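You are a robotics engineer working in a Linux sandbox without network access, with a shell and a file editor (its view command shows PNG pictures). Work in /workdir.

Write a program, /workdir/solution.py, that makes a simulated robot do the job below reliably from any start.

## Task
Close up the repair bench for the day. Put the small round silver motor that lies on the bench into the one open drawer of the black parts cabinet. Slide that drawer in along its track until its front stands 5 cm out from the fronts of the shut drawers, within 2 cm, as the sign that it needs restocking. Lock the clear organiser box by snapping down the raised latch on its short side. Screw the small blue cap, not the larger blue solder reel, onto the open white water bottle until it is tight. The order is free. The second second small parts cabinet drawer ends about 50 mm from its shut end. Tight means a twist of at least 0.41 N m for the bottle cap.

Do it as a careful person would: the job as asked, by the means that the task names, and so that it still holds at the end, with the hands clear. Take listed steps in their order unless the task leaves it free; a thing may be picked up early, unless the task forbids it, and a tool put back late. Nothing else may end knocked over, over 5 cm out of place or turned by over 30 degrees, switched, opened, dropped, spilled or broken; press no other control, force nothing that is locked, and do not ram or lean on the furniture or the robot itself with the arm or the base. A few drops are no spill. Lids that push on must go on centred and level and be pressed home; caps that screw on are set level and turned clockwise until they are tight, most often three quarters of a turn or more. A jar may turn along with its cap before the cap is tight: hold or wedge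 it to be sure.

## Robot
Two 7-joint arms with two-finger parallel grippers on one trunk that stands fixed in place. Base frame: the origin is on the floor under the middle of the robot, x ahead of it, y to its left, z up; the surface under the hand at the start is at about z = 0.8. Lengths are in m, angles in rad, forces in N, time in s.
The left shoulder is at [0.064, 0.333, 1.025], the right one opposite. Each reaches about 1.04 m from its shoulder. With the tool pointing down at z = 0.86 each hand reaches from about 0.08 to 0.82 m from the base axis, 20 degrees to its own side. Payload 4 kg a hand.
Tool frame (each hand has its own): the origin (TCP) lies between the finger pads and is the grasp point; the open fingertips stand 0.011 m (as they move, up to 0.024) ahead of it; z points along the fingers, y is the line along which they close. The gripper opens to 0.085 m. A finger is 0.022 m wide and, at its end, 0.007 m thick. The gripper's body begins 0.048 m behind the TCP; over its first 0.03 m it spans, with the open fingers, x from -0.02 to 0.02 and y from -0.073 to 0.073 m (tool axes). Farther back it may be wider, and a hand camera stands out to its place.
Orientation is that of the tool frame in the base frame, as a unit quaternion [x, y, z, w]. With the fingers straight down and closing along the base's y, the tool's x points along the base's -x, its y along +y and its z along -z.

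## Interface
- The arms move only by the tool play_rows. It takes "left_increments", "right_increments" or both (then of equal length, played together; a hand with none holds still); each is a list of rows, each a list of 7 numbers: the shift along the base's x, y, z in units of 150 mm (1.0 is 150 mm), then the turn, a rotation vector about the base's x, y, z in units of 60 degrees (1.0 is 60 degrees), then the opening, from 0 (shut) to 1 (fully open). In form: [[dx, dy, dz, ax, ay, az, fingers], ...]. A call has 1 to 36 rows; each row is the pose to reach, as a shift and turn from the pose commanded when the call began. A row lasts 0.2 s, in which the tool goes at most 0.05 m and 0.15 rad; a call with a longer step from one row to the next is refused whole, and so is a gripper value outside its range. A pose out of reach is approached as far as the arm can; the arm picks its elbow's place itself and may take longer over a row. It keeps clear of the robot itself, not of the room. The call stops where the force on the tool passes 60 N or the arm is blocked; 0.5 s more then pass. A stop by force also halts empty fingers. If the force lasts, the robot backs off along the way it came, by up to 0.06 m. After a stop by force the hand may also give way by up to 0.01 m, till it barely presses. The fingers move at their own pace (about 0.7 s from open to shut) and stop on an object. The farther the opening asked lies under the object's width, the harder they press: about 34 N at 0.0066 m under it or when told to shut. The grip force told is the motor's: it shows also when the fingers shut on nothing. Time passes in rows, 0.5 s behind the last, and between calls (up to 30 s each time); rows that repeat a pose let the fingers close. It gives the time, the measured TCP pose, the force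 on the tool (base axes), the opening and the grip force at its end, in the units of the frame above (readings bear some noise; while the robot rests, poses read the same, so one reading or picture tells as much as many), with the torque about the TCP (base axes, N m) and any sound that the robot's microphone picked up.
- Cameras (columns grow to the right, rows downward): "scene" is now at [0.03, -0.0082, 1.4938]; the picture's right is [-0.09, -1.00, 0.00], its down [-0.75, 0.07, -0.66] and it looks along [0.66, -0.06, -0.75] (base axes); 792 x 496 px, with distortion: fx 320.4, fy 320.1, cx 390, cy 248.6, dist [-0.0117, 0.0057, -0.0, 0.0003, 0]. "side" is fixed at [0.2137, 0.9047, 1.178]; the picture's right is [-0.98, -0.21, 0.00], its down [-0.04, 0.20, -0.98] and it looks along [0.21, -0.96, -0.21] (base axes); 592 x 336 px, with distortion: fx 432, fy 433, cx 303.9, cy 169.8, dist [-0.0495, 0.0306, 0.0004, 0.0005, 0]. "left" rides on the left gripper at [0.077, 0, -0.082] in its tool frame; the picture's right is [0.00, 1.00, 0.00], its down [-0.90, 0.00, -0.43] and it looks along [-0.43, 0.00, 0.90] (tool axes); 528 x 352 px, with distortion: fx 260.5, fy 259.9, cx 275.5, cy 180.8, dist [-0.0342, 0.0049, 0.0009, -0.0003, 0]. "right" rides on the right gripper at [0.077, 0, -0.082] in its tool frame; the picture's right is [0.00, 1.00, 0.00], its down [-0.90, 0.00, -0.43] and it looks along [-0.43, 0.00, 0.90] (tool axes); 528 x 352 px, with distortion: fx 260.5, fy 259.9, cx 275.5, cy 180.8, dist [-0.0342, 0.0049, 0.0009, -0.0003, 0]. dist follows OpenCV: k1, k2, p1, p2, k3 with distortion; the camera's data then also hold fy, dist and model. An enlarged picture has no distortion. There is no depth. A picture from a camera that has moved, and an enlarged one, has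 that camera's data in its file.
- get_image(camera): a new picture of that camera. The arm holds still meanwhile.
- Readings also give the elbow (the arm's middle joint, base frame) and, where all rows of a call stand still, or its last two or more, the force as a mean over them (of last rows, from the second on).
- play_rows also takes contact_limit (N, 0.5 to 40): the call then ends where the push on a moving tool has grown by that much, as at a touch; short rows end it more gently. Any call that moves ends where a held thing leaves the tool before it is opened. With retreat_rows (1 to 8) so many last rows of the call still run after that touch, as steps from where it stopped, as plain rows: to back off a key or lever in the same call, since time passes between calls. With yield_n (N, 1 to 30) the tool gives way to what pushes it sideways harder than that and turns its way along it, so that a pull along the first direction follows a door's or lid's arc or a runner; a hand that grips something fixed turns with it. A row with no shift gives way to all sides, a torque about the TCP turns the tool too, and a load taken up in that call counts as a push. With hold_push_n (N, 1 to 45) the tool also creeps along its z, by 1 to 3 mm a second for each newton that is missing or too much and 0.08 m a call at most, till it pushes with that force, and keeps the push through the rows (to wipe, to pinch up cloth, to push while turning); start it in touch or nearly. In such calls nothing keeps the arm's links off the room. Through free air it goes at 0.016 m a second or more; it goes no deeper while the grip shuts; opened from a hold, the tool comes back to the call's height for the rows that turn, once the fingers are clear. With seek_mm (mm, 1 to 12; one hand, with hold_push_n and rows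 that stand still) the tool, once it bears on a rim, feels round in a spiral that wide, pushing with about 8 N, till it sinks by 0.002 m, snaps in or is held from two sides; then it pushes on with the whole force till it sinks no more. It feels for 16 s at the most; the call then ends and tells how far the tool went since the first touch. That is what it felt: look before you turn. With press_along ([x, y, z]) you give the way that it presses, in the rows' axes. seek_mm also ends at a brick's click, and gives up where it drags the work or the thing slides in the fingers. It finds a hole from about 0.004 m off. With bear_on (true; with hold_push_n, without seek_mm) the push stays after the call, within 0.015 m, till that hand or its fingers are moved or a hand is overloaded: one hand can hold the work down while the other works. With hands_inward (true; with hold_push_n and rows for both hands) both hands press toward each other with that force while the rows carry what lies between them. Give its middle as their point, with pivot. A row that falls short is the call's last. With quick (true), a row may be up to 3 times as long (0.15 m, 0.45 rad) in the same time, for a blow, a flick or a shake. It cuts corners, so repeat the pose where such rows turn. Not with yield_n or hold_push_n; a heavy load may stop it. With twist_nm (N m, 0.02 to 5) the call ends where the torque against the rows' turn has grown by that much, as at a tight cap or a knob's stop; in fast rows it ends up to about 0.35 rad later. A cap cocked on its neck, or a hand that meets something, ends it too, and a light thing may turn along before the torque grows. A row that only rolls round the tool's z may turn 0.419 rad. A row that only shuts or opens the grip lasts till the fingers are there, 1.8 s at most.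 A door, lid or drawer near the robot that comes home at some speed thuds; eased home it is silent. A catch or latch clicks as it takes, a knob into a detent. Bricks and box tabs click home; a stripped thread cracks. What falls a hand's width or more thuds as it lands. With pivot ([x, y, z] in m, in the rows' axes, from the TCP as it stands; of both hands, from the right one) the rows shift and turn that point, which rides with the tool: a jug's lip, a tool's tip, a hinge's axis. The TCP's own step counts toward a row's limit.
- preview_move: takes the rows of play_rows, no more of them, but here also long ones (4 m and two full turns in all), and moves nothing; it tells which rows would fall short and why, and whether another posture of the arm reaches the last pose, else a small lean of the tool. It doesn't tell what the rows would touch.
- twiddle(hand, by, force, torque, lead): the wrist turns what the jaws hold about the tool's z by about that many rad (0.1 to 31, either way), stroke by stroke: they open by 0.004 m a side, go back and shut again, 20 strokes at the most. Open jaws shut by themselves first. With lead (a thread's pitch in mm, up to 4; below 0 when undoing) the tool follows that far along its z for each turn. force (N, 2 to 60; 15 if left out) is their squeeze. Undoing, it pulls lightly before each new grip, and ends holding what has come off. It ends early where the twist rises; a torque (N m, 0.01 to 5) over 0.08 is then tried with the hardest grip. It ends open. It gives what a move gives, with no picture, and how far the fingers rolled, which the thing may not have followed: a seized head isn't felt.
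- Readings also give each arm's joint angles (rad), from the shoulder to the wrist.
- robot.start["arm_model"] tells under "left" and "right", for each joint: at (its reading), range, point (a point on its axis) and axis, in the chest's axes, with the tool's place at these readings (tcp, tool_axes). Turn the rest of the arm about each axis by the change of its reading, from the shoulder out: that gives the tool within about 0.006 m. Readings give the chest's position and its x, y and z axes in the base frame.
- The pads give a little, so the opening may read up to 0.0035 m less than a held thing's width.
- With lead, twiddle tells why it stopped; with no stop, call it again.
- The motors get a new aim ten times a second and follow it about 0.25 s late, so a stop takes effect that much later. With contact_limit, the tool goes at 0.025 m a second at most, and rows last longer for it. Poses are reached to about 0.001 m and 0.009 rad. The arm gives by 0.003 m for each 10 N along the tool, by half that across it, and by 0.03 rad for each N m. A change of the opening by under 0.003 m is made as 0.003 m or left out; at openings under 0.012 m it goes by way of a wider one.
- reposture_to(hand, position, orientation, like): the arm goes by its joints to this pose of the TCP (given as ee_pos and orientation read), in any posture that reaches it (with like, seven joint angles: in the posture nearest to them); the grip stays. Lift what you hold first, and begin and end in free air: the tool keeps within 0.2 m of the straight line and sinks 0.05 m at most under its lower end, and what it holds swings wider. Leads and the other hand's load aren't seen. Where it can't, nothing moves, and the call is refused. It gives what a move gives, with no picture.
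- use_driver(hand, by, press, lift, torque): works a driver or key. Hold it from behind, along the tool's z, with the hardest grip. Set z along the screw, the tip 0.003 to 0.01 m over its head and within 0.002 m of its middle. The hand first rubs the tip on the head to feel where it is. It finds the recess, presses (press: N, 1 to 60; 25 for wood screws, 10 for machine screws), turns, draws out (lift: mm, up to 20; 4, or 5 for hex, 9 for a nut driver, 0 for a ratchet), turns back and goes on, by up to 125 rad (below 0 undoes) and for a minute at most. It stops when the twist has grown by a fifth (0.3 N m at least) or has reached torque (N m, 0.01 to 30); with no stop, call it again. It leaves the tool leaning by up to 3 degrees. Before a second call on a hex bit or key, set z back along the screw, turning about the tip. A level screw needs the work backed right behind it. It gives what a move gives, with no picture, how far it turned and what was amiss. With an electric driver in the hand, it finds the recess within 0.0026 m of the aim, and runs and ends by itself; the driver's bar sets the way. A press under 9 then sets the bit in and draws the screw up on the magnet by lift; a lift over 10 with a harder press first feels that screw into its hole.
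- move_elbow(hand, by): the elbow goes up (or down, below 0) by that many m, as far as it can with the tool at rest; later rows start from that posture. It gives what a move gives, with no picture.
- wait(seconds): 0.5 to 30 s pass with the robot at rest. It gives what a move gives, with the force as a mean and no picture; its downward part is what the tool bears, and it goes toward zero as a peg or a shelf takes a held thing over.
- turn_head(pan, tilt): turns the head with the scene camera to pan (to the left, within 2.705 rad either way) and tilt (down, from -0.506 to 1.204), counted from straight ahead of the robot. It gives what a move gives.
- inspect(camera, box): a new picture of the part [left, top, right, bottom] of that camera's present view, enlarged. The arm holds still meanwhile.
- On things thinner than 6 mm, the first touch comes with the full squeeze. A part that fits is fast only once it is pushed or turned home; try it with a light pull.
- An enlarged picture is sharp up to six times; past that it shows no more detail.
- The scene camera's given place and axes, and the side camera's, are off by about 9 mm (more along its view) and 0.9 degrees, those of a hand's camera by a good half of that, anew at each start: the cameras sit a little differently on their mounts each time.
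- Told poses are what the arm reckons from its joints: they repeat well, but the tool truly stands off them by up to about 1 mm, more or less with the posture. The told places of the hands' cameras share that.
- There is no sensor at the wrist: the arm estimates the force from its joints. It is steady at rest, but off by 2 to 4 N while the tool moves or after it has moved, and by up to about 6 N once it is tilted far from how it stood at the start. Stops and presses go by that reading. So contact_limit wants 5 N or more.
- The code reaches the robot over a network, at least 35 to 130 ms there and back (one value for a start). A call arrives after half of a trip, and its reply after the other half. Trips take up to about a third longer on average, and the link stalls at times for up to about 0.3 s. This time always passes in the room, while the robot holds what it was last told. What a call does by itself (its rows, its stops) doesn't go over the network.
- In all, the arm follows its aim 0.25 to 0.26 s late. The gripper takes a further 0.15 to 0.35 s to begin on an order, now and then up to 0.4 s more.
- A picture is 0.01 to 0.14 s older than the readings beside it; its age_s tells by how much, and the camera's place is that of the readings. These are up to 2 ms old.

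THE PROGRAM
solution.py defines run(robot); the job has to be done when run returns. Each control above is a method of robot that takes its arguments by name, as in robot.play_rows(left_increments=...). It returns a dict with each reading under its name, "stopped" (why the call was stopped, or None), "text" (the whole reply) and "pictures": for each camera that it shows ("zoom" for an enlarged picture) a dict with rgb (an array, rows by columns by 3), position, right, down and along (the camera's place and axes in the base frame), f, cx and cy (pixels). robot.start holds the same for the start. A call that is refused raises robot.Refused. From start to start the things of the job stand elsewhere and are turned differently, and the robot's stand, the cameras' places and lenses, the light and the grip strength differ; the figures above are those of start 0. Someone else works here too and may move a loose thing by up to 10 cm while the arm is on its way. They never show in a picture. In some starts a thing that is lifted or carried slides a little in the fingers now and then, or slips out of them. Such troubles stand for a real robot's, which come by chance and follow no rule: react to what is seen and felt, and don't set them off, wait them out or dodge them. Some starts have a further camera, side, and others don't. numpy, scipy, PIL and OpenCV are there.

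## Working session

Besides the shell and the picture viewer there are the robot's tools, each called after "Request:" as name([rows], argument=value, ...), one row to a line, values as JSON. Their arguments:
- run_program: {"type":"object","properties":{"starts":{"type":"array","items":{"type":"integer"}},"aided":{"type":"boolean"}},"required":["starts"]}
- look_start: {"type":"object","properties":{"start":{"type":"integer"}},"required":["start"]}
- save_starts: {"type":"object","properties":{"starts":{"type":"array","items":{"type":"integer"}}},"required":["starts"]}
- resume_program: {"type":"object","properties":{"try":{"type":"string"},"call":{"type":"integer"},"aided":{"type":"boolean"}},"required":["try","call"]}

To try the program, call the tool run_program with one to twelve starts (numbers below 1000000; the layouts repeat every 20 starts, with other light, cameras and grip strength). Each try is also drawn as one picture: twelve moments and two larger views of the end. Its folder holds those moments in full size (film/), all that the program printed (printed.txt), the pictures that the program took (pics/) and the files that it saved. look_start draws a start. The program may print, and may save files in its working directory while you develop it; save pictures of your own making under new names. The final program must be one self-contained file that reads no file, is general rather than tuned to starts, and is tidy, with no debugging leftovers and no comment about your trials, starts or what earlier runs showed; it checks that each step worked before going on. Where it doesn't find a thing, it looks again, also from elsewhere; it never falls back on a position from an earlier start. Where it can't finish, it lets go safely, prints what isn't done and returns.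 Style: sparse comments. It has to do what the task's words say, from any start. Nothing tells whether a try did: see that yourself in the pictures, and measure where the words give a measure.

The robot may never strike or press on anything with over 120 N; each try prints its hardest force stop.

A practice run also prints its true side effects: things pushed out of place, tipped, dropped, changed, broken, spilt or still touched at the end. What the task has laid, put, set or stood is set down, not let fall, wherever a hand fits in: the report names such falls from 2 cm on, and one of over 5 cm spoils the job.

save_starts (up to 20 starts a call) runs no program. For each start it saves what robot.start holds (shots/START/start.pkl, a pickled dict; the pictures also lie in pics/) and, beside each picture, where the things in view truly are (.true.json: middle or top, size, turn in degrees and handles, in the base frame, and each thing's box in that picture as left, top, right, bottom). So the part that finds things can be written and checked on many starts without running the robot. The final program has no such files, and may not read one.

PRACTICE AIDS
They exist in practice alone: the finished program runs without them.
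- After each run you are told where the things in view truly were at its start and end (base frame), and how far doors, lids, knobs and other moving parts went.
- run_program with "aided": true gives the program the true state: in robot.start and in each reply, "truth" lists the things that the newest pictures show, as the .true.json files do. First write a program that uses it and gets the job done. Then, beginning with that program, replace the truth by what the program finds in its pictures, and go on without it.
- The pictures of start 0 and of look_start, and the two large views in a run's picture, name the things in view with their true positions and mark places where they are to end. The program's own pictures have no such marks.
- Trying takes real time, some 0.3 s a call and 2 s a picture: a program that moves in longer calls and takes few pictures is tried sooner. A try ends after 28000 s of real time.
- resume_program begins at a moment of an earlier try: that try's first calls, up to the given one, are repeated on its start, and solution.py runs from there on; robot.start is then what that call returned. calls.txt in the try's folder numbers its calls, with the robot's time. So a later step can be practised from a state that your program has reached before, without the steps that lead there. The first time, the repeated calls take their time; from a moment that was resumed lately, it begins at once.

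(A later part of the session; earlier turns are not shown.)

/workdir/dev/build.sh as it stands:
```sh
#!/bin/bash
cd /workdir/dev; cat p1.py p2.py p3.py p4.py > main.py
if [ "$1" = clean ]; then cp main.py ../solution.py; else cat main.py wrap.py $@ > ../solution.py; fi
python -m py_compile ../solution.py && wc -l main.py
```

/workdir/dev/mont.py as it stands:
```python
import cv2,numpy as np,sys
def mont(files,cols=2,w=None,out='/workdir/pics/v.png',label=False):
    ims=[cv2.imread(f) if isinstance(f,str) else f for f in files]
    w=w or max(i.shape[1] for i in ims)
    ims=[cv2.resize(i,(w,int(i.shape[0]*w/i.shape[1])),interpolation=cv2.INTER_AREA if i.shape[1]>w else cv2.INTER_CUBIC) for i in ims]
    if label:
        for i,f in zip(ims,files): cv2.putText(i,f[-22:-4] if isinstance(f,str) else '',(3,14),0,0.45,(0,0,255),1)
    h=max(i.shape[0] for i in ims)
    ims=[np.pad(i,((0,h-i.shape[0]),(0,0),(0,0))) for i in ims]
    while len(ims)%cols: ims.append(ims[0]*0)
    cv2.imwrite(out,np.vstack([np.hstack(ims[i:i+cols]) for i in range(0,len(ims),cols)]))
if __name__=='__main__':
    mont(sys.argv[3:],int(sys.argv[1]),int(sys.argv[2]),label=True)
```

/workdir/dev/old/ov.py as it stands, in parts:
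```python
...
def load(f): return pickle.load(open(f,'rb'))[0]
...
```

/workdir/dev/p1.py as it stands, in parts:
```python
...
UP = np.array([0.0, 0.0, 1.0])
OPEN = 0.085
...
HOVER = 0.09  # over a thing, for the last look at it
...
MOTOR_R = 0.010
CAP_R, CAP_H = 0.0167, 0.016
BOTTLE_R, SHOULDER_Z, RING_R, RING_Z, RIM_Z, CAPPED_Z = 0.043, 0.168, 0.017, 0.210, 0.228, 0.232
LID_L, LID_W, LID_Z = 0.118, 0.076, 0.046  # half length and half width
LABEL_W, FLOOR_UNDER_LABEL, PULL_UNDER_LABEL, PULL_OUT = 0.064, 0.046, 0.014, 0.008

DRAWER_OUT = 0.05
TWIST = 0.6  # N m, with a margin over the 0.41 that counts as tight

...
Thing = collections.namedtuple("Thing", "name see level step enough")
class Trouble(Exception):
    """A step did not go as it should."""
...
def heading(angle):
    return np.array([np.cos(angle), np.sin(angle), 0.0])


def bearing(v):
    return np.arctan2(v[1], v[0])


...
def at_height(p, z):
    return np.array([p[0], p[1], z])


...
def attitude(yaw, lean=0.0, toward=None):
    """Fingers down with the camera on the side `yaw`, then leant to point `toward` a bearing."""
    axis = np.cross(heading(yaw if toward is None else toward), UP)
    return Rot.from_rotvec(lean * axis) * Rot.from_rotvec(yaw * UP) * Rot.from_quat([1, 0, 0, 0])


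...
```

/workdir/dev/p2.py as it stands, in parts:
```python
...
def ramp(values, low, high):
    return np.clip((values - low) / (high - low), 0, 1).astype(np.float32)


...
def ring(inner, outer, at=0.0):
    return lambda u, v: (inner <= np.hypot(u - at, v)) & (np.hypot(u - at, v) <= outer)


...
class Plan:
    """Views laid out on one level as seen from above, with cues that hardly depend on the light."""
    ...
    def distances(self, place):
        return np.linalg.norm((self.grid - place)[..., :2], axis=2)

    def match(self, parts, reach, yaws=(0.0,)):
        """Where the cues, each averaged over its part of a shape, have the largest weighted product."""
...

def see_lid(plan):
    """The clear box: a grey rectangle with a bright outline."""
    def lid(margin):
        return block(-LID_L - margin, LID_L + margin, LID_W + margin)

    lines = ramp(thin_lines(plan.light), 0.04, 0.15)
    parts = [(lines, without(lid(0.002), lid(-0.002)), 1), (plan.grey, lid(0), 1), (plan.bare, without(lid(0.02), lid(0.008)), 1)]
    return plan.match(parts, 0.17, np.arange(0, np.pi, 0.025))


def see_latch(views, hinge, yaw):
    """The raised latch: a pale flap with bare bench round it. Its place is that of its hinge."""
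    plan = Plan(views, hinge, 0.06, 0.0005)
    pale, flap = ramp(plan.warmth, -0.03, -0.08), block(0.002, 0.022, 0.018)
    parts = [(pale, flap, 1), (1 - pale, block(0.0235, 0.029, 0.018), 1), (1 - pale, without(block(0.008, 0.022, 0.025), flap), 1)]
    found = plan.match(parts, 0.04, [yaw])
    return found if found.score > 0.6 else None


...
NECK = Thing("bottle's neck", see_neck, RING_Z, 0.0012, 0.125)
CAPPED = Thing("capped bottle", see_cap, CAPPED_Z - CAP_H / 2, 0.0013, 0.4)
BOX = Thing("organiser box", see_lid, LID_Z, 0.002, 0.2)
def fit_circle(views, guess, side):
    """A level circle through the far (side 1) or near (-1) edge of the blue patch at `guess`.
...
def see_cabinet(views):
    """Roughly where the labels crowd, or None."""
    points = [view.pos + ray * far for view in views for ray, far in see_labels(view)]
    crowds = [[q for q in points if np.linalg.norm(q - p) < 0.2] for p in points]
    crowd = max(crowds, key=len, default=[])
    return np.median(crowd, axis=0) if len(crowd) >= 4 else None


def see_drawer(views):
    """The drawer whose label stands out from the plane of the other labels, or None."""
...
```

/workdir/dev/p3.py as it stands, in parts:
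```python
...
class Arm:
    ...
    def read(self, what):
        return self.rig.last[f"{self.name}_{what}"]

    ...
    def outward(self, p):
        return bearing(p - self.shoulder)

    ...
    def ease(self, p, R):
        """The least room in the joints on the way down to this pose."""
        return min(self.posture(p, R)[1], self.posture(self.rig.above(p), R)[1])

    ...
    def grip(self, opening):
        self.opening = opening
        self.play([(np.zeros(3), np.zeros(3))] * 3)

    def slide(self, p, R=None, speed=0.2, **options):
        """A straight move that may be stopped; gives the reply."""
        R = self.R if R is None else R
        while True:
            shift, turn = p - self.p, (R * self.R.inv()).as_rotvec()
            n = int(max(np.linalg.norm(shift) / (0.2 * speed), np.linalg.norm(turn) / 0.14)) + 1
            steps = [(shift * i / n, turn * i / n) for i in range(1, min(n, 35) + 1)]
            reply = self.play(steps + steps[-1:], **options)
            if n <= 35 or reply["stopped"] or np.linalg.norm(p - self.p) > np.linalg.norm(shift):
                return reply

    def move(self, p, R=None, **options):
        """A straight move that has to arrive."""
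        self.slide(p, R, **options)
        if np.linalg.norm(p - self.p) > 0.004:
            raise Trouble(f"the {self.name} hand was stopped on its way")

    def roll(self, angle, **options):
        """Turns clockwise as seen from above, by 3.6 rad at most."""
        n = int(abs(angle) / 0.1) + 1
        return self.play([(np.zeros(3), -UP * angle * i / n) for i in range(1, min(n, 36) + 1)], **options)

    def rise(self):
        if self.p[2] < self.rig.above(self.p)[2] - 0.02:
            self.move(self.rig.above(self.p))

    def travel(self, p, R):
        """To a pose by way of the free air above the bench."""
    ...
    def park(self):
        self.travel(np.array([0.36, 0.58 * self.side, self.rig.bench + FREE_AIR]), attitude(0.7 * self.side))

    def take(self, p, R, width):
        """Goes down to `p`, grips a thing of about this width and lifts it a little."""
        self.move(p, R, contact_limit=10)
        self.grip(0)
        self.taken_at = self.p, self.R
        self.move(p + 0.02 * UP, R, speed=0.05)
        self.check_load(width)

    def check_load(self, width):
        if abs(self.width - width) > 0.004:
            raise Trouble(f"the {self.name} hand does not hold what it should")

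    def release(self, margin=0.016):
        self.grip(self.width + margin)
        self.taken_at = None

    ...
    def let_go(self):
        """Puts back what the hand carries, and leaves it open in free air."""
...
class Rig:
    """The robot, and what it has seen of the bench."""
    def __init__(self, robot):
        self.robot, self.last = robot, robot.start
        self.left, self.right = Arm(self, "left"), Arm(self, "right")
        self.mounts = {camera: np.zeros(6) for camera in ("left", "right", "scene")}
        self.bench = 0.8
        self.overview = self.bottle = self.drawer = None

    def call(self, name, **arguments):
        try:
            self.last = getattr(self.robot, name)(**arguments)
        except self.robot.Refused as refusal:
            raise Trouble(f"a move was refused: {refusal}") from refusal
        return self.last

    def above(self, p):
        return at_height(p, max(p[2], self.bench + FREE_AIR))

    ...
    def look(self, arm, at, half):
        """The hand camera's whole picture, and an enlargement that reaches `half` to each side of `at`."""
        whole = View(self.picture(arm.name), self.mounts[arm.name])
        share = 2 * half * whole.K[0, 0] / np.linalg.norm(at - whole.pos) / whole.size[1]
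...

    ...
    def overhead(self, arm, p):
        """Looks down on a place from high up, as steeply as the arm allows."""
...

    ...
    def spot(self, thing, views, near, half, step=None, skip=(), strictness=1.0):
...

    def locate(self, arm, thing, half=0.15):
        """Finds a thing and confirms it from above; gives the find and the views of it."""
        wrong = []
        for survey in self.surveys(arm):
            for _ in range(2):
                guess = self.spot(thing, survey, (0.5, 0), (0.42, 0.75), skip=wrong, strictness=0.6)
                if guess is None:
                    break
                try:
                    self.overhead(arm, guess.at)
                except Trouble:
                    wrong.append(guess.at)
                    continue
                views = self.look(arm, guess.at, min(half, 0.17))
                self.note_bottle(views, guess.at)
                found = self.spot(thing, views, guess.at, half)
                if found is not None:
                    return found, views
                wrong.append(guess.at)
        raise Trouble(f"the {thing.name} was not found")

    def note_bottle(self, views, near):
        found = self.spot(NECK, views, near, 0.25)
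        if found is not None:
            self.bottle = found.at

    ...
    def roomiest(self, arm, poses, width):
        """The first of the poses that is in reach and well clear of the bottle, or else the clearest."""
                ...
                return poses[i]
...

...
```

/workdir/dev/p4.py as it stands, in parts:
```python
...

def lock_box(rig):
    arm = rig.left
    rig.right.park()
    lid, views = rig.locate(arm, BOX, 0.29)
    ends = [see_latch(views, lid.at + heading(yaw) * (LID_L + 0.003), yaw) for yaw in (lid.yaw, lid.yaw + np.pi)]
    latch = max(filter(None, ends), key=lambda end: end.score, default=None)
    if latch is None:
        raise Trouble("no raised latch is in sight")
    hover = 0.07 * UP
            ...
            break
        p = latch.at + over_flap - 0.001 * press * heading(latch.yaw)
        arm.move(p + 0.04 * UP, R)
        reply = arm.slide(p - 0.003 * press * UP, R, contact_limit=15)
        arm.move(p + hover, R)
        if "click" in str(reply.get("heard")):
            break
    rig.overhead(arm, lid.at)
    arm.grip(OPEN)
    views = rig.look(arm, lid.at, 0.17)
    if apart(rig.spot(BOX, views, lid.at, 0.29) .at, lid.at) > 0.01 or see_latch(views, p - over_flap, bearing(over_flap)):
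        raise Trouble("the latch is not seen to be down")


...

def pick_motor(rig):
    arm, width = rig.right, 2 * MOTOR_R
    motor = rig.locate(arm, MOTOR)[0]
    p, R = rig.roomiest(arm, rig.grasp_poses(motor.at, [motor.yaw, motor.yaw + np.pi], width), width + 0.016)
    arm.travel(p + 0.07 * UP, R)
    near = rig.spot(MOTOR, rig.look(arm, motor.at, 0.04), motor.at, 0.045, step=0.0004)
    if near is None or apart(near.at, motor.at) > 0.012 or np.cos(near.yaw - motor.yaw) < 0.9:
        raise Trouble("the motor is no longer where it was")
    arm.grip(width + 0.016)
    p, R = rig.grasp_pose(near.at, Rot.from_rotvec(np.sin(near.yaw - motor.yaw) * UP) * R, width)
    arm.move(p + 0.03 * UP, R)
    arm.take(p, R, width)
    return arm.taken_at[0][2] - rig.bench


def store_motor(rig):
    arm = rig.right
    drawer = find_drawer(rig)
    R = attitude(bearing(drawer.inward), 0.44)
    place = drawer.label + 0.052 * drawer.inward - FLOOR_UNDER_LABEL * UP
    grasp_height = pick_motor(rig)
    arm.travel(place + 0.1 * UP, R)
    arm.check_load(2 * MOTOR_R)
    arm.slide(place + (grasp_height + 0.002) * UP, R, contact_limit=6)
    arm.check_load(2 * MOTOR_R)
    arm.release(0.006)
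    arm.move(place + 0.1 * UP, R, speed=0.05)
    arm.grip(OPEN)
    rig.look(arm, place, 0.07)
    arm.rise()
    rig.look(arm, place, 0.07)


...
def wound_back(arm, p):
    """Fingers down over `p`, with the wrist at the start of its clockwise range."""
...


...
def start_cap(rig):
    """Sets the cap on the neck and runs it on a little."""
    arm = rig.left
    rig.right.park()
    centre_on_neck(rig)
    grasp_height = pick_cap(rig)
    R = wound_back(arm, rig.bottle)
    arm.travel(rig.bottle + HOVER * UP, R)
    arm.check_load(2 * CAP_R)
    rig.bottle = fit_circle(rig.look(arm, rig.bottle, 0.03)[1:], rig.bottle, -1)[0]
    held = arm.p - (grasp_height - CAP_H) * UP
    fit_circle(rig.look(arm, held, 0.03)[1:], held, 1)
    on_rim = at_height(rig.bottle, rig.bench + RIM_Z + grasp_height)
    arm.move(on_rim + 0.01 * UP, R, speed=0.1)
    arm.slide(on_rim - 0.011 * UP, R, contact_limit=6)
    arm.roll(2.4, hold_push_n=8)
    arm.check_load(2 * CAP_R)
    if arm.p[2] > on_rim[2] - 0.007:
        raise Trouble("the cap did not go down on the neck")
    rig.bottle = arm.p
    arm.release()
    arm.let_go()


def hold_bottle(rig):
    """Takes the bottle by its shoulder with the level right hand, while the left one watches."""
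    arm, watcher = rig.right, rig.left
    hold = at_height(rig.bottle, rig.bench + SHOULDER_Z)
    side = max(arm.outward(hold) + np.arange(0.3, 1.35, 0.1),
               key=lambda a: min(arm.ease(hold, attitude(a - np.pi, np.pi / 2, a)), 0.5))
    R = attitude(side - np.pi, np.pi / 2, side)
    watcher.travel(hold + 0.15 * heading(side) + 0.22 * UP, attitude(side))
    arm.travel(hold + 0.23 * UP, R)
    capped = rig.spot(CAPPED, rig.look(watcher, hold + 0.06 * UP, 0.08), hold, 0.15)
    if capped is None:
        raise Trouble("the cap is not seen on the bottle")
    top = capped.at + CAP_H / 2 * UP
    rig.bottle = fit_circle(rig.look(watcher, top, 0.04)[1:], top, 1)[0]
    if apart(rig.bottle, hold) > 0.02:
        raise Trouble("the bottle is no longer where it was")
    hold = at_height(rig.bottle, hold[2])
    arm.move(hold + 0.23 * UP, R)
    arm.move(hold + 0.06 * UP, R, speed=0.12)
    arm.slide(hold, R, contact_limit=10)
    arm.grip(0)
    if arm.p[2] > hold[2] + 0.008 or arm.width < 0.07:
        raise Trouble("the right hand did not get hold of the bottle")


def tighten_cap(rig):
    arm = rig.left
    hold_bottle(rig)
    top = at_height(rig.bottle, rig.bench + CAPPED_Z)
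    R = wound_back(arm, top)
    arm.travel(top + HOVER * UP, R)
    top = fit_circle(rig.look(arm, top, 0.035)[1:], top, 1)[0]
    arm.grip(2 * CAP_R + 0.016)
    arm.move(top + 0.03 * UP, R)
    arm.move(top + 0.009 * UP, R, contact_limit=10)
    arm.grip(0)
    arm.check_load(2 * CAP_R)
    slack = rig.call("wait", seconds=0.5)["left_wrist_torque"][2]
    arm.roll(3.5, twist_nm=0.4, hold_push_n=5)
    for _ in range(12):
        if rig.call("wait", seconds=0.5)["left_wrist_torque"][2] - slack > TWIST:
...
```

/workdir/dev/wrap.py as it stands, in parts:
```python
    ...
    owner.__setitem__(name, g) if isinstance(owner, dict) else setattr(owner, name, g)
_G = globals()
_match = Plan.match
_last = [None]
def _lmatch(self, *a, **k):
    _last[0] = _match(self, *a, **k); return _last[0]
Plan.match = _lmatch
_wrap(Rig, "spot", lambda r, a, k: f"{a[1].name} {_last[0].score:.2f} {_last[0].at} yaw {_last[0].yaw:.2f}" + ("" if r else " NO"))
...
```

```bash
cd /workdir/runs/015_start20; ls; ls pics | grep png | tr '\n' ' ' | cut -c1-2500; echo; cut -c1-220 printed.txt | tail -90
```

```text
calls.txt
film
film.png
pics
printed.txt
solution.py
000_left.png 000_right.png 000_scene.png 000_side.png 007_left.png 011_left.png 015_left.png 019_left.png 022_left.png 029_right.png 033_right.png 037_right.png 041_right.png 044_right.png 051_scene.png 052_zoom.png 053_zoom.png 054_zoom.png 055_zoom.png 056_zoom.png 057_zoom.png 058_zoom.png 059_zoom.png 060_zoom.png 064_left.png 065_zoom.png 070_left.png 071_zoom.png 077_left.png 078_zoom.png 088_left.png 089_zoom.png 096_right.png 097_zoom.png 100_right.png 101_zoom.png 105_right.png 106_zoom.png 112_scene.png 113_zoom.png 114_zoom.png 115_zoom.png 116_zoom.png 117_zoom.png 118_zoom.png 119_zoom.png 120_zoom.png 121_zoom.png 125_right.png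 126_zoom.png 129_right.png 130_zoom.png 134_right.png 135_zoom.png 138_right.png 139_zoom.png 140_zoom.png 141_zoom.png 142_zoom.png 146_right.png 147_zoom.png 148_zoom.png 149_zoom.png 150_zoom.png 153_right.png 154_zoom.png 155_zoom.png 156_zoom.png 157_zoom.png 161_right.png 162_zoom.png 165_right.png 166_zoom.png 170_right.png 171_zoom.png 174_right.png 175_zoom.png 179_right.png 180_zoom.png 195_right.png 196_zoom.png 198_right.png 199_zoom.png 203_right.png 204_zoom.png 208_right.png 209_zoom.png 212_right.png 213_zoom.png 226_right.png 227_zoom.png 230_right.png 231_zoom.png 234_right.png 235_zoom.png 241_left.png 242_zoom.png 245_left.png 246_zoom.png 251_left.png 252_zoom.png 256_left.png 257_zoom.png 260_left.png 261_zoom.png 271_left.png 272_zoom.png 273_left.png 274_zoom.png 285_left.png 286_zoom.png 291_scene.png 292_zoom.png 293_zoom.png 294_zoom.png 295_zoom.png 296_zoom.png 297_zoom.png 298_zoom.png 299_zoom.png 300_zoom.png 303_left.png 304_zoom.png 305_zoom.png 306_zoom.png 307_zoom.png 310_left.png 311_zoom.png 312_zoom.png 313_zoom.png 314_zoom.png 317_left.png 318_zoom.png 319_zoom.png 320_zoom.png 321_zoom.png 324_left.png 325_zoom.png 326_zoom.png 327_zoom.png 328_zoom.png 332_left.png 333_zoom.png 334_zoom.png 335_zoom.png 336_zoom.png 341_left.png 342_zoom.png 343_left.png 344_zoom.png 347_left.png 348_zoom.png 349_left.png 350_zoom.png 

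STEP get_ready t=0
   calibrate [-0.004  -0.0032  0.007  -0.0021  0.0049  0.0063] 0.8003
   calibrate [ 0.0006  0.0016  0.0051 -0.0063 -0.0022  0.001 ] 0.8009
   spot bottle's neck 0.18 [0.434  0.174  1.0106] yaw 0.00
   spot bottle's neck 0.25 [0.442  0.17   1.0106] yaw 0.00
   spot bottle's neck 0.25 [0.4424 0.1704 1.0106] yaw 0.00
STEP lock_box t=98
   spot organiser box 0.43 [0.566  0.446  0.8466] yaw 1.60
   spot bottle's neck 0.03 [0.5836 0.5116 1.0106] yaw 0.00 NO
   spot organiser box 0.39 [0.586  0.452  0.8466] yaw 1.58
   see_latch 0.26 [0.5655 0.564  0.8466]
   see_latch 0.88 [0.597  0.328  0.8466]
   roomiest [0.5971 0.305  0.8466] z [ 0.  0. -1.] x [-0.0042  1.      0.    ] gap 0.106
   see_latch 0.89 [0.597  0.328  0.8466]
   t=126 play_ l {'contact_limit': 15} p=[0.5971 0.3054 0.8466] w=0.0 F=[1.6, -0.6, 0.5] Tz=0.11 q7=-1.614 click 
   spot organiser box 0.44 [0.588  0.452  0.8466] yaw 1.58
   see_latch 0.54 [0.5965 0.3405 0.8466]
STEP store_motor t=138
   see_cabinet [ 0.8152 -0.3523  0.9474]
   see_drawer None
   see_cabinet [ 0.8153 -0.353   0.9468]
   see_drawer None
   see_cabinet None
   see_cabinet None
   see_cabinet [ 0.8211 -0.2807  0.9121]
   see_drawer Drawer(label=array([ 0.7099, -0.2829,  1.0036]), inward=array([1.    , 0.0016, 0.    ]), out=np.float64(0.12389128870765855))
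   spot motor 0.64 [0.3712 0.0599 0.8106] yaw 4.68
   spot bottle's neck 0.22 [0.4428 0.1699 1.0106] yaw 0.00
   spot motor 0.67 [0.3759 0.0555 0.8106] yaw 4.68
   roomiest [0.3759 0.0555 0.8278] z [ 0.  0. -1.] x [-0.0324 -0.9995  0.    ] gap 0.035
   spot motor 0.66 [0.3737 0.0553 0.8106] yaw 4.68
   t=268 play_ r {'contact_limit': 10} p=[0.3741 0.0546 0.8278] w=0.036 F=[0.7, -0.2, -1.4] Tz=0.19 q7=-2.475  
   t=286 play_ r {'contact_limit': 6} p=[ 0.7625 -0.2819  0.9984] w=0.0203 F=[-0.1, 1.0, 0.8] Tz=0.06 q7=-0.099  stopped in row 2 (right hand): the force on the tool changed by as much as was asked; the 
STEP set_drawer t=297
   see_drawer Drawer(label=array([ 0.7104, -0.2824,  1.0038]), inward=array([1.    , 0.0032, 0.    ]), out=np.float64(0.12468880610175342))
   t=338 play_ r {'contact_limit': 25} p=[ 0.755  -0.2825  0.9985] w=0.0 F=[-1.4, 0.7, -1.0] Tz=-0.38 q7=-2.534  
   see_drawer Drawer(label=array([ 0.7931, -0.2823,  1.0037]), inward=array([ 1.    , -0.0014,  0.    ]), out=np.float64(0.04168634309874461))
STEP start_cap t=363
   spot bottle's neck 0.18 [0.434  0.174  1.0106] yaw 0.00
   spot bottle's neck 0.26 [0.442  0.17   1.0106] yaw 0.00
   spot bottle's neck 0.26 [0.4424 0.1704 1.0106] yaw 0.00
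   fit_circle [0.4425 0.171  1.0103] r=0.0167 guess [0.4424 0.1704 1.0106]
   fit_circle [0.4426 0.171  1.0103] r=0.0167 guess [0.4425 0.171  1.0103]
   spot cap 1.00 [ 0.3205 -0.0363  0.8086] yaw 0.00
   spot bottle's neck 0.16 [0.4425 0.1709 1.0106] yaw 0.00
   spot cap 1.00 [ 0.32   -0.0394  0.8086] yaw 0.00
   roomiest [ 0.32   -0.0394  0.8269] z [ 0.  0. -1.] x [0.9995 0.0322 0.    ] gap 0.123
   fit_circle [ 0.3214 -0.0399  0.8166] r=0.0164 guess [ 0.32   -0.0394  0.8166]
   t=414 play_ l {'contact_limit': 10} p=[ 0.3208 -0.04    0.827 ] w=0.0493 F=[0.2, 0.7, 2.4] Tz=0.05 q7=-0.99  
   fit_circle [0.4424 0.1713 1.0106] r=0.0167 guess [0.4425 0.1709 1.0106]
   fit_circle [0.4428 0.172  1.0901] r=0.0161 guess [0.4425 0.1702 1.0901]
   t=430 play_ l {'contact_limit': 6} p=[0.4419 0.1712 1.045 ] w=0.0333 F=[-1.3, -0.4, 1.7] Tz=0.16 q7=-2.585  
   t=435 play_ l {'hold_push_n': 8} p=[0.4431 0.171  1.0436] w=0.0333 F=[0.5, -0.9, 8.0] Tz=0.06 q7=-0.298  
TROUBLE the left hand was stopped on its way ['start_cap:821', 'let_go:514', 'rise:466', 'move:457']
STEP start_cap t=440
   spot bottle's neck 0.18 [0.434  0.174  1.0106] yaw 0.00
   spot bottle's neck 0.01 [0.4924 0.062  1.0106] yaw 0.00 NO
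   spot bottle's neck 0.01 [0.4916 0.0624 1.0106] yaw 0.00 NO
   spot bottle's neck 0.06 [ 0.6752 -0.4608  1.0106] yaw 0.00 NO
   spot bottle's neck 0.06 [ 0.6752 -0.4608  1.0106] yaw 0.00 NO
   spot bottle's neck 0.05 [ 0.4784 -0.0132  1.0106] yaw 0.00 NO
   spot bottle's neck 0.02 [0.4844 0.1152 1.0106] yaw 0.00 NO
   spot bottle's neck 0.05 [0.5408 0.0948 1.0106] yaw 0.00 NO
   spot bottle's neck 0.07 [ 0.5408 -0.0348  1.0106] yaw 0.00 NO
   spot bottle's neck 0.04 [ 0.4568 -0.0996  1.0106] yaw 0.00 NO
TROUBLE the bottle's neck was not found ['start_cap:804', 'centre_on_neck:773', 'locate:601']
Not done: start_cap: the bottle's neck was not found
STEP tighten_cap t=481
   spot capped bottle 0.68 [0.5557 0.1185 1.0246] yaw 0.00
TROUBLE a blue edge is not the circle it should be ['tighten_cap:851', 'hold_bottle:837', 'g:917', 'fit_circle:317']
STEP tighten_cap t=496
   spot capped bottle 0.70 [0.5557 0.1185 1.0246] yaw 0.00
TROUBLE a blue edge is not the circle it should be ['tighten_cap:851', 'hold_bottle:837', 'g:917', 'fit_circle:317']
Not done: tighten_cap: a blue edge is not the circle it should be
```

```bash
cd /workdir/runs/015_start20; sed -n '225,300p' calls.txt | cut -c1-200; cat /workdir/shots/0/pics/000_scene.true.json | python -c "
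import json,sys
d=json.load(sys.stdin)
for t in (d if isinstance(d,list) else d.get('things',d)): print(t)" | cut -c1-330
```

```text
225 409.3 s get_image
226 409.4 s inspect
227 411.1 s play_rows
228 412.3 s play_rows
229 414.3 s play_rows
230 415.9 s play_rows
231 417.1 s play_rows
232 419.5 s play_rows
233 424.9 s reposture_to
234 426.1 s play_rows
235 426.2 s get_image
236 426.4 s inspect
237 426.5 s get_image
238 426.6 s inspect
239 427.9 s play_rows
240 429.5 s play_rows
241 434.9 s play_rows
242 437.0 s play_rows
243 438.4 s play_rows
244 440.2 s play_rows
245 441.2 s play_rows
246 444.6 s reposture_to
247 445.6 s play_rows
248 445.7 s get_image
249 445.8 s inspect
250 450.6 s reposture_to
251 451.6 s play_rows
252 452.6 s play_rows
253 453.7 s turn_head
254 453.8 s get_image
255 453.9 s inspect
256 454.1 s inspect
257 454.2 s inspect
258 454.3 s inspect
259 454.4 s inspect
260 454.6 s inspect
261 454.7 s inspect
262 454.8 s inspect
263 454.9 s inspect
264 460.8 s reposture_to
265 461.8 s play_rows
266 461.9 s get_image
267 462.0 s inspect
268 462.1 s inspect
269 462.2 s inspect
270 462.3 s inspect
271 465.9 s reposture_to
272 467.8 s play_rows
273 467.9 s get_image
274 468.0 s inspect
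275 468.1 s inspect
276 468.2 s inspect
277 468.3 s inspect
278 470.8 s reposture_to
279 471.8 s play_rows
280 471.9 s get_image
281 472.0 s inspect
282 472.1 s inspect
283 472.2 s inspect
284 472.3 s inspect
285 475.6 s reposture_to
286 476.6 s play_rows
287 476.6 s get_image
288 476.8 s inspect
289 476.9 s inspect
290 477.0 s inspect
291 477.1 s inspect
292 480.1 s reposture_to
293 481.1 s play_rows
294 481.2 s get_image
295 481.4 s inspect
296 481.5 s inspect
297 481.6 s inspect
298 481.7 s inspect
299 487.9 s reposture_to
300 488.9 s play_rows
{'name': 'rumble motor', 'centre': [0.375, 0.052, 0.81], 'size': [0.028, 0.02, 0.02], 'yaw': -94.0, 'tilt': 0, 'foot_top_z': [0.8, 0.82], 'box': [346, 331, 359, 341]}
{'name': 'second second small parts cabinet drawer inside', 'top': [0.787, -0.282, 0.958], 'size': [0.083, 0.145], 'yaw': -90.0}
{'name': 'second second small parts cabinet drawer', 'centre': [0.785, -0.282, 0.975], 'handles': [[0.702, -0.282, 0.99]], 'moves': 'slides', 'axis': [-1.0, 0.0, 0.0], 'now': 0.1248, 'shut_open': [0.0, 0.125], 'box': [441, 144, 486, 187]}
{'name': 'organiser latch', 'centre': [0.597, 0.315, 0.845], 'handles': [[0.597, 0.306, 0.847]], 'moves': 'turns', 'axis': [-1.0, 0.0, 0.0], 'pivot': [0.597, 0.328, 0.846], 'now': 80.0, 'shut_open': [0.0, 80.0]}
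{'name': 'water bottle', 'centre': [0.442, 0.17, 0.914], 'size': [0.086, 0.086, 0.228], 'yaw': -103.0, 'tilt': 0, 'foot_top_z': [0.8, 1.028], 'box': [265, 253, 322, 332]}
{'name': 'bottle cap', 'centre': [0.32, -0.04, 0.808], 'size': [0.034, 0.034, 0.016], 'yaw': -90.0, 'tilt': 0, 'foot_top_z': [0.8, 0.816], 'box': [387, 346, 402, 363]}
```

```bash
cd /workdir/runs/015_start20/pics; python /workdir/dev/mont.py 3 520 096_right.png 100_right.png 105_right.png 097_zoom.png 101_zoom.png 106_zoom.png 285_left.png 341_left.png 342_zoom.png 209_zoom.png 213_zoom.png 274_zoom.png
```

```text
(no output)
```

View /workdir/pics/v.png

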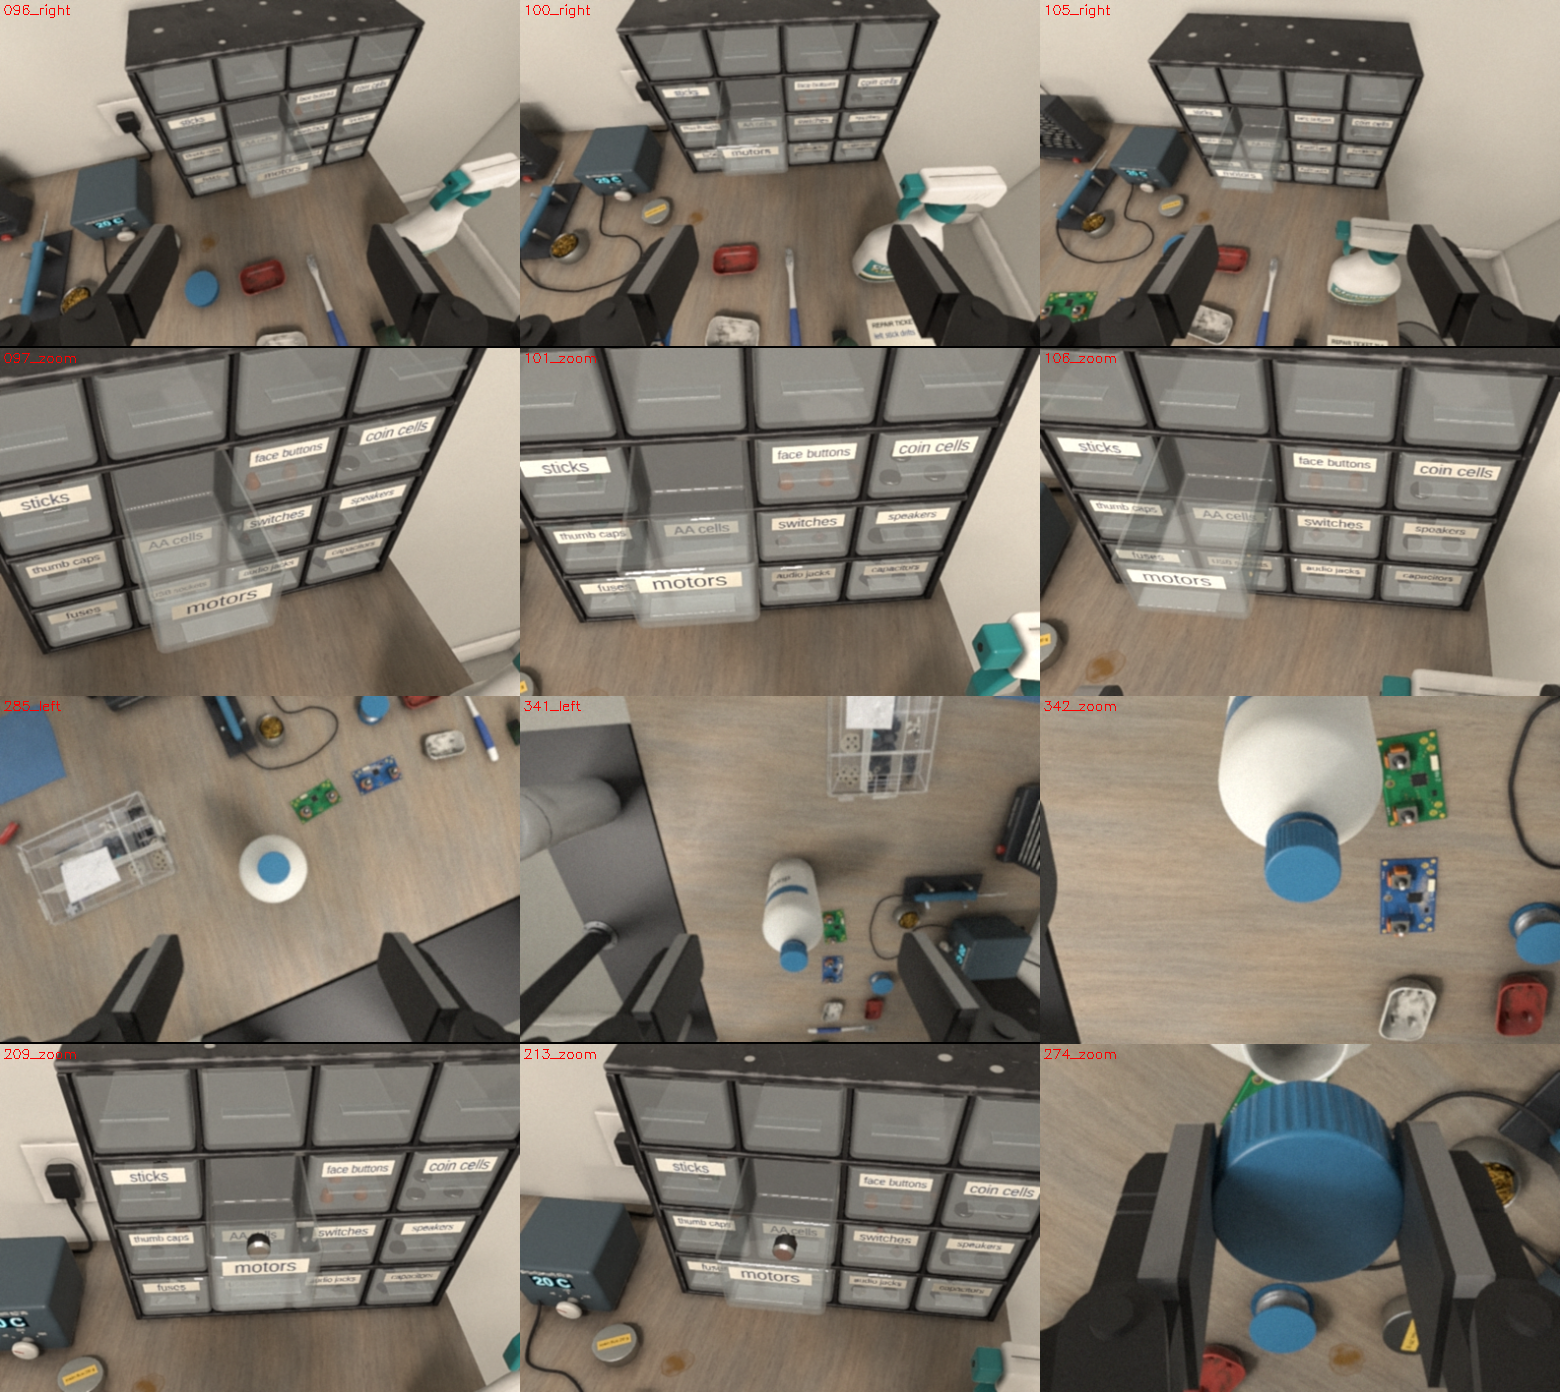

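```bash
cd /workdir/dev; python - <<'E'
import re
p=open('p3.py').read()
p=p.replace('''        self.slide(p, R, **options)
        if np.linalg.norm(p - self.p) > 0.004:
            raise Trouble(f"the {self.name} hand was stopped on its way")
''','''        R = self.R if R is None else R
        for _ in range(2):
            stopped = self.slide(p, R, **options)["stopped"]
            if np.linalg.norm(p - self.p) < (0.004 if stopped else 0.002):
                return
        raise Trouble(f"the {self.name} hand was stopped on its way")
''')
p=p.replace('''    def rise(self):''','''    def twist(self):
        """The torque against a clockwise turn, at rest."""
        return self.rig.call("wait", seconds=0.5)[f"{self.name}_wrist_torque"][2]

    def rise(self):''')
p=p.replace("self.overview = self.bottle = self.drawer = None","self.overview = self.bottle = self.drawer = None\n        self.cap_started = False")
open('p3.py','w').write(p)

p=open('p2.py').read()
p=p.replace('''def see_lid(plan):''','''def see_capped(plan):
    """The cap on the bottle's white shoulder."""
    white = ramp(plan.light, 0, 0.25) * (1 - plan.blue)
    return plan.match([(plan.blue, ring(0, CAP_R), 1), (1 - plan.blue, ring(0.02, 0.026), 1), (white, ring(0.02, 0.03), 1)], 0.031)


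def see_lid(plan):''')
p=p.replace('''CAPPED = Thing("capped bottle", see_cap, CAPPED_Z - CAP_H / 2, 0.0013, 0.4)''','''CAPPED = Thing("capped bottle", see_capped, CAPPED_Z - CAP_H / 4, 0.001, 0.4)''')
p=p.replace("return found if found.score > 0.6 else None","return found if found.score > 0.6 and abs((found.at - hinge) @ heading(yaw)) < 0.008 else None")
open('p2.py','w').write(p)
p=open('p1.py').read()
p=p.replace("0.064, 0.046, 0.014, 0.008","0.064, 0.046, 0.014, 0.016")
open('p1.py','w').write(p)

p=open('p4.py').read()
a=p.index("def lock_box"); b=p.index("def pick_motor")
p=p[:a]+'''def find_latch(rig):
    """The raised latch on one of the box's short sides, or None."""
    lid, views = rig.locate(rig.left, BOX, 0.29)
    ends = [see_latch(views, lid.at + heading(yaw) * (LID_L + 0.003), yaw) for yaw in (lid.yaw, lid.yaw + np.pi)]
    return max(filter(None, ends), key=lambda end: end.score, default=None)


def lock_box(rig):
    arm = rig.left
    rig.right.park()
    latch = find_latch(rig)
    if latch is None:
        raise Trouble("no raised latch is in sight")
    out = heading(latch.yaw)
    poses = [(latch.at + 0.023 * out, attitude(latch.yaw + np.pi + turn)) for turn in (0, 0.3, -0.3, 0.6, -0.6)]
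    p, R = rig.roomiest(arm, poses, 0)
    arm.grip(0)
    arm.travel(p + 0.07 * UP, R)
    latch = see_latch(rig.look(arm, latch.at, 0.06), latch.at, latch.yaw)
    if latch is None:
        raise Trouble("the box is no longer where it was")
    for further in (0, 0.001, 0.002, 0.003):
        p = latch.at + (0.023 - further) * out
        arm.move(p + 0.04 * UP, R)
        clicked = "click" in str(arm.slide(p - 3 * further * UP, R, contact_limit=15).get("heard"))
        arm.move(p + 0.04 * UP, R)
        if clicked:
            break
    arm.let_go()
    if find_latch(rig) is not None or not clicked:
        raise Trouble("the latch did not snap down")


def find_drawer(rig):
    """Measures the open drawer from several places before the cabinet."""
    arm = rig.right
    rig.left.park()

    def measure(target, facing):
        views = []
        for turn, height in ((-0.45, 0.36), (-0.1, 0.34), (0.2, 0.4), (0.05, 0.47), (-0.28, 0.44), (-0.6, 0.46)):
            arm.travel(at_height(target - 0.28 * heading(facing + turn), rig.bench + height), attitude(facing + 0.6 * turn, 1.05))
            views.append(rig.look(arm, target, 0.15)[1])
            drawer = see_drawer(views)
            if drawer is not None:
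                return drawer
        return None

    drawer = rig.drawer and measure(rig.drawer.label + rig.drawer.inward * rig.drawer.out / 2, bearing(rig.drawer.inward))
    surveys = rig.surveys(arm)
    while drawer is None:
        survey = next(surveys, None)
        if survey is None:
            raise Trouble("the open drawer was not found")
        cabinet = see_cabinet(survey)
        if cabinet is not None:
            drawer = measure(cabinet, arm.outward(cabinet))
    rig.drawer = drawer
    return drawer


'''+p[b:]
p=p.replace('''    grasp_height = pick_motor(rig)
    arm.travel(place + 0.1 * UP, R)
    arm.check_load(2 * MOTOR_R)
    arm.slide(place + (grasp_height + 0.002) * UP, R, contact_limit=6)
''','''    arm.travel(rig.above(place), R)
    rig.look(arm, place, 0.07)
    grasp_height = pick_motor(rig)
    arm.travel(place + 0.1 * UP, R)
    arm.check_load(2 * MOTOR_R)
    arm.slide(place + (grasp_height + 0.002) * UP, R, contact_limit=6)
    arm.slide(place + (grasp_height + 0.002) * UP, R, contact_limit=6)
''')
p=p.replace('''    arm.grip(OPEN)
    rig.look(arm, place, 0.07)
    arm.rise()
    rig.look(arm, place, 0.07)
''','''    arm.grip(OPEN)
    arm.move(rig.above(place), R)
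    rig.look(arm, place, 0.07)
''')
p=p.replace('''    arm.take(p, R, width)
    return arm.taken_at[0][2] - rig.bench


def start_cap''','''    arm.take(p, R, width)
    rig.look(arm, arm.p + R.apply([0, 0, 0.011]), 0.03)
    return arm.taken_at[0][2] - rig.bench


def start_cap''')
p=p.replace('''    held = arm.p - (grasp_height - CAP_H) * UP
    fit_circle(rig.look(arm, held, 0.03)[1:], held, 1)
''','''    rig.look(arm, arm.p + R.apply([0, 0, 0.011]), 0.03)
''')
p=p.replace('''    rig.bottle = arm.p
    arm.release()
''','''    rig.bottle, rig.cap_started = arm.p, True
    arm.release()
''')
a=p.index("def hold_bottle")
p=p[:a]+'''def hold_bottle(rig):
    """Takes the bottle by its shoulder with the level right hand, while the left one watches."""
    arm, watcher = rig.right, rig.left
    top = at_height(rig.locate(watcher, CAPPED, known=rig.bottle)[0].at, rig.bench + CAPPED_Z)
    rig.bottle = hold = at_height(top, rig.bench + SHOULDER_Z)
    side = max(arm.outward(hold) + np.arange(0.3, 1.35, 0.1),
               key=lambda a: min(arm.ease(hold, attitude(a - np.pi, np.pi / 2, a)), 0.5))
    R = attitude(side - np.pi, np.pi / 2, side)
    watcher.travel(hold + 0.15 * heading(side) + 0.22 * UP, attitude(side))
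    arm.travel(hold + 0.23 * UP, R)
    plan = Plan(rig.look(watcher, top, 0.04), top, 0.02, 0.0005)
    blue = plan.blue[plan.distances(top) < CAP_R].mean()
    print("   blue", blue)
    if blue < 0.8:
        raise Trouble("the bottle is no longer where it was")
    arm.move(hold + 0.06 * UP, R, speed=0.12)
    arm.slide(hold, R, contact_limit=10)
    arm.grip(0)
    if arm.p[2] > hold[2] + 0.008 or arm.width < 0.07:
        raise Trouble("the right hand did not get hold of the bottle")


def turn_cap(rig, top):
    """One stroke of the left wrist; gives the twist that the cap held at its end."""
    arm = rig.left
    R = wound_back(arm, top)
    arm.move(top + 0.03 * UP, R)
    arm.move(top + 0.009 * UP, R, contact_limit=10)
    arm.grip(0)
    arm.check_load(2 * CAP_R)
    slack = arm.twist()
    if any(arm.roll(2.2, twist_nm=0.35, hold_push_n=5)["stopped"] for _ in range(2)):
        for _ in range(10):
            if arm.twist() - slack > TWIST:
                break
            arm.roll(0.06)
    held = arm.twist()
    arm.release()
    return held - arm.twist()


def tighten_cap(rig):
    arm = rig.left
    hold_bottle(rig)
    top = at_height(rig.bottle, rig.bench + CAPPED_Z)
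    for _ in range(4):
        arm.travel(top + HOVER * UP, wound_back(arm, top))
        top = fit_circle(rig.look(arm, top, 0.035)[1:], top, 1)[0]
        arm.grip(2 * CAP_R + 0.016)
        twist = turn_cap(rig, top)
        print("   twist", twist)
        if twist > TIGHT:
            return
    raise Trouble("the cap did not come tight")


def cap_bottle(rig):
    if not rig.cap_started:
        start_cap(rig)
    tighten_cap(rig)


def clear_hands(rig):
    for arm in (rig.left, rig.right):
        arm.let_go()
        arm.park()


def attempt(rig, step, tries):
    """Runs a step, afresh after each trouble; gives the last trouble, or None when it is done."""
    for _ in range(tries):
        try:
            step(rig)
            return None
        except Trouble as trouble:
            last = trouble
        finally:
            clear_hands(rig)
    return last


def run(robot):
    rig = Rig(robot)
    for step in (get_ready, lock_box, store_motor, set_drawer, cap_bottle):
        trouble = attempt(rig, step, 3)
        if trouble:
            print(f"Not done: {step.__name__}: {trouble}")
'''
open('p4.py','w').write(p)
p=open('p1.py').read()
p=p.replace("TWIST = 0.6  # N m, with a margin over the 0.41 that counts as tight","TWIST, TIGHT = 0.62, 0.5  # N m aimed at and accepted, with a margin over the 0.41 that is asked")
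open('p1.py','w').write(p)
p=open('p3.py').read()
a=p.index("    def locate("); b=p.index("    def note_bottle")
p=p[:a]+'''    def guesses(self, arm, thing):
        """Places where a thing may be, from one survey after another."""
        tried = []
        for survey in self.surveys(arm):
            for _ in range(2):
                guess = self.spot(thing, survey, (0.5, 0), (0.42, 0.75), skip=tried[-4:], strictness=0.6)
                if guess is not None:
                    tried.append(guess.at)
                    yield guess.at

    def locate(self, arm, thing, half=0.15, known=None):
        """Finds a thing and confirms it from above; gives the find and the views of it."""
        for guess in itertools.chain([] if known is None else [known], self.guesses(arm, thing)):
            try:
                self.overhead(arm, guess)
            except Trouble:
                continue
            views = self.look(arm, at_height(guess, self.bench + thing.level), min(half, 0.17))
            self.note_bottle(views, guess)
            found = self.spot(thing, views, guess, half)
            if found is not None:
                return found, views
        raise Trouble(f"the {thing.name} was not found")

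'''+p[b:]
open('p3.py','w').write(p)

w=open('wrap.py').read()
w=w.replace("_T = {}\n","_T = {}\n_log = open('log.txt', 'w')\n_print = print\ndef print(*a):\n    _print(*a, file=_log, flush=True)\n    if str(a[0]).startswith(('Not done', 'TROUBLE')): _print(*a)\n")
w=w.replace('''_G = globals()''','''_G = globals()
_enl = Rig.enlarged
_k = [0]
def _look(self, arm, at, half, _f=Rig.look):
    r = _f(self, arm, at, half); print("   look", arm.name, _tb.extract_stack()[-2].name, "t=%.1f" % self.last["time"]); return r
Rig.look = _look''')
open('wrap.py','w').write(w)
E
./build.sh; grep -n "skip" p3.py
```

```text
934 main.py
215:    def spot(self, thing, views, near, half, step=None, skip=(), strictness=1.0):
216:        found = thing.see(Plan(views, at_height(near, self.bench + thing.level), half, step or thing.step, skip))
224:                guess = self.spot(thing, survey, (0.5, 0), (0.42, 0.75), skip=tried[-4:], strictness=0.6)
```

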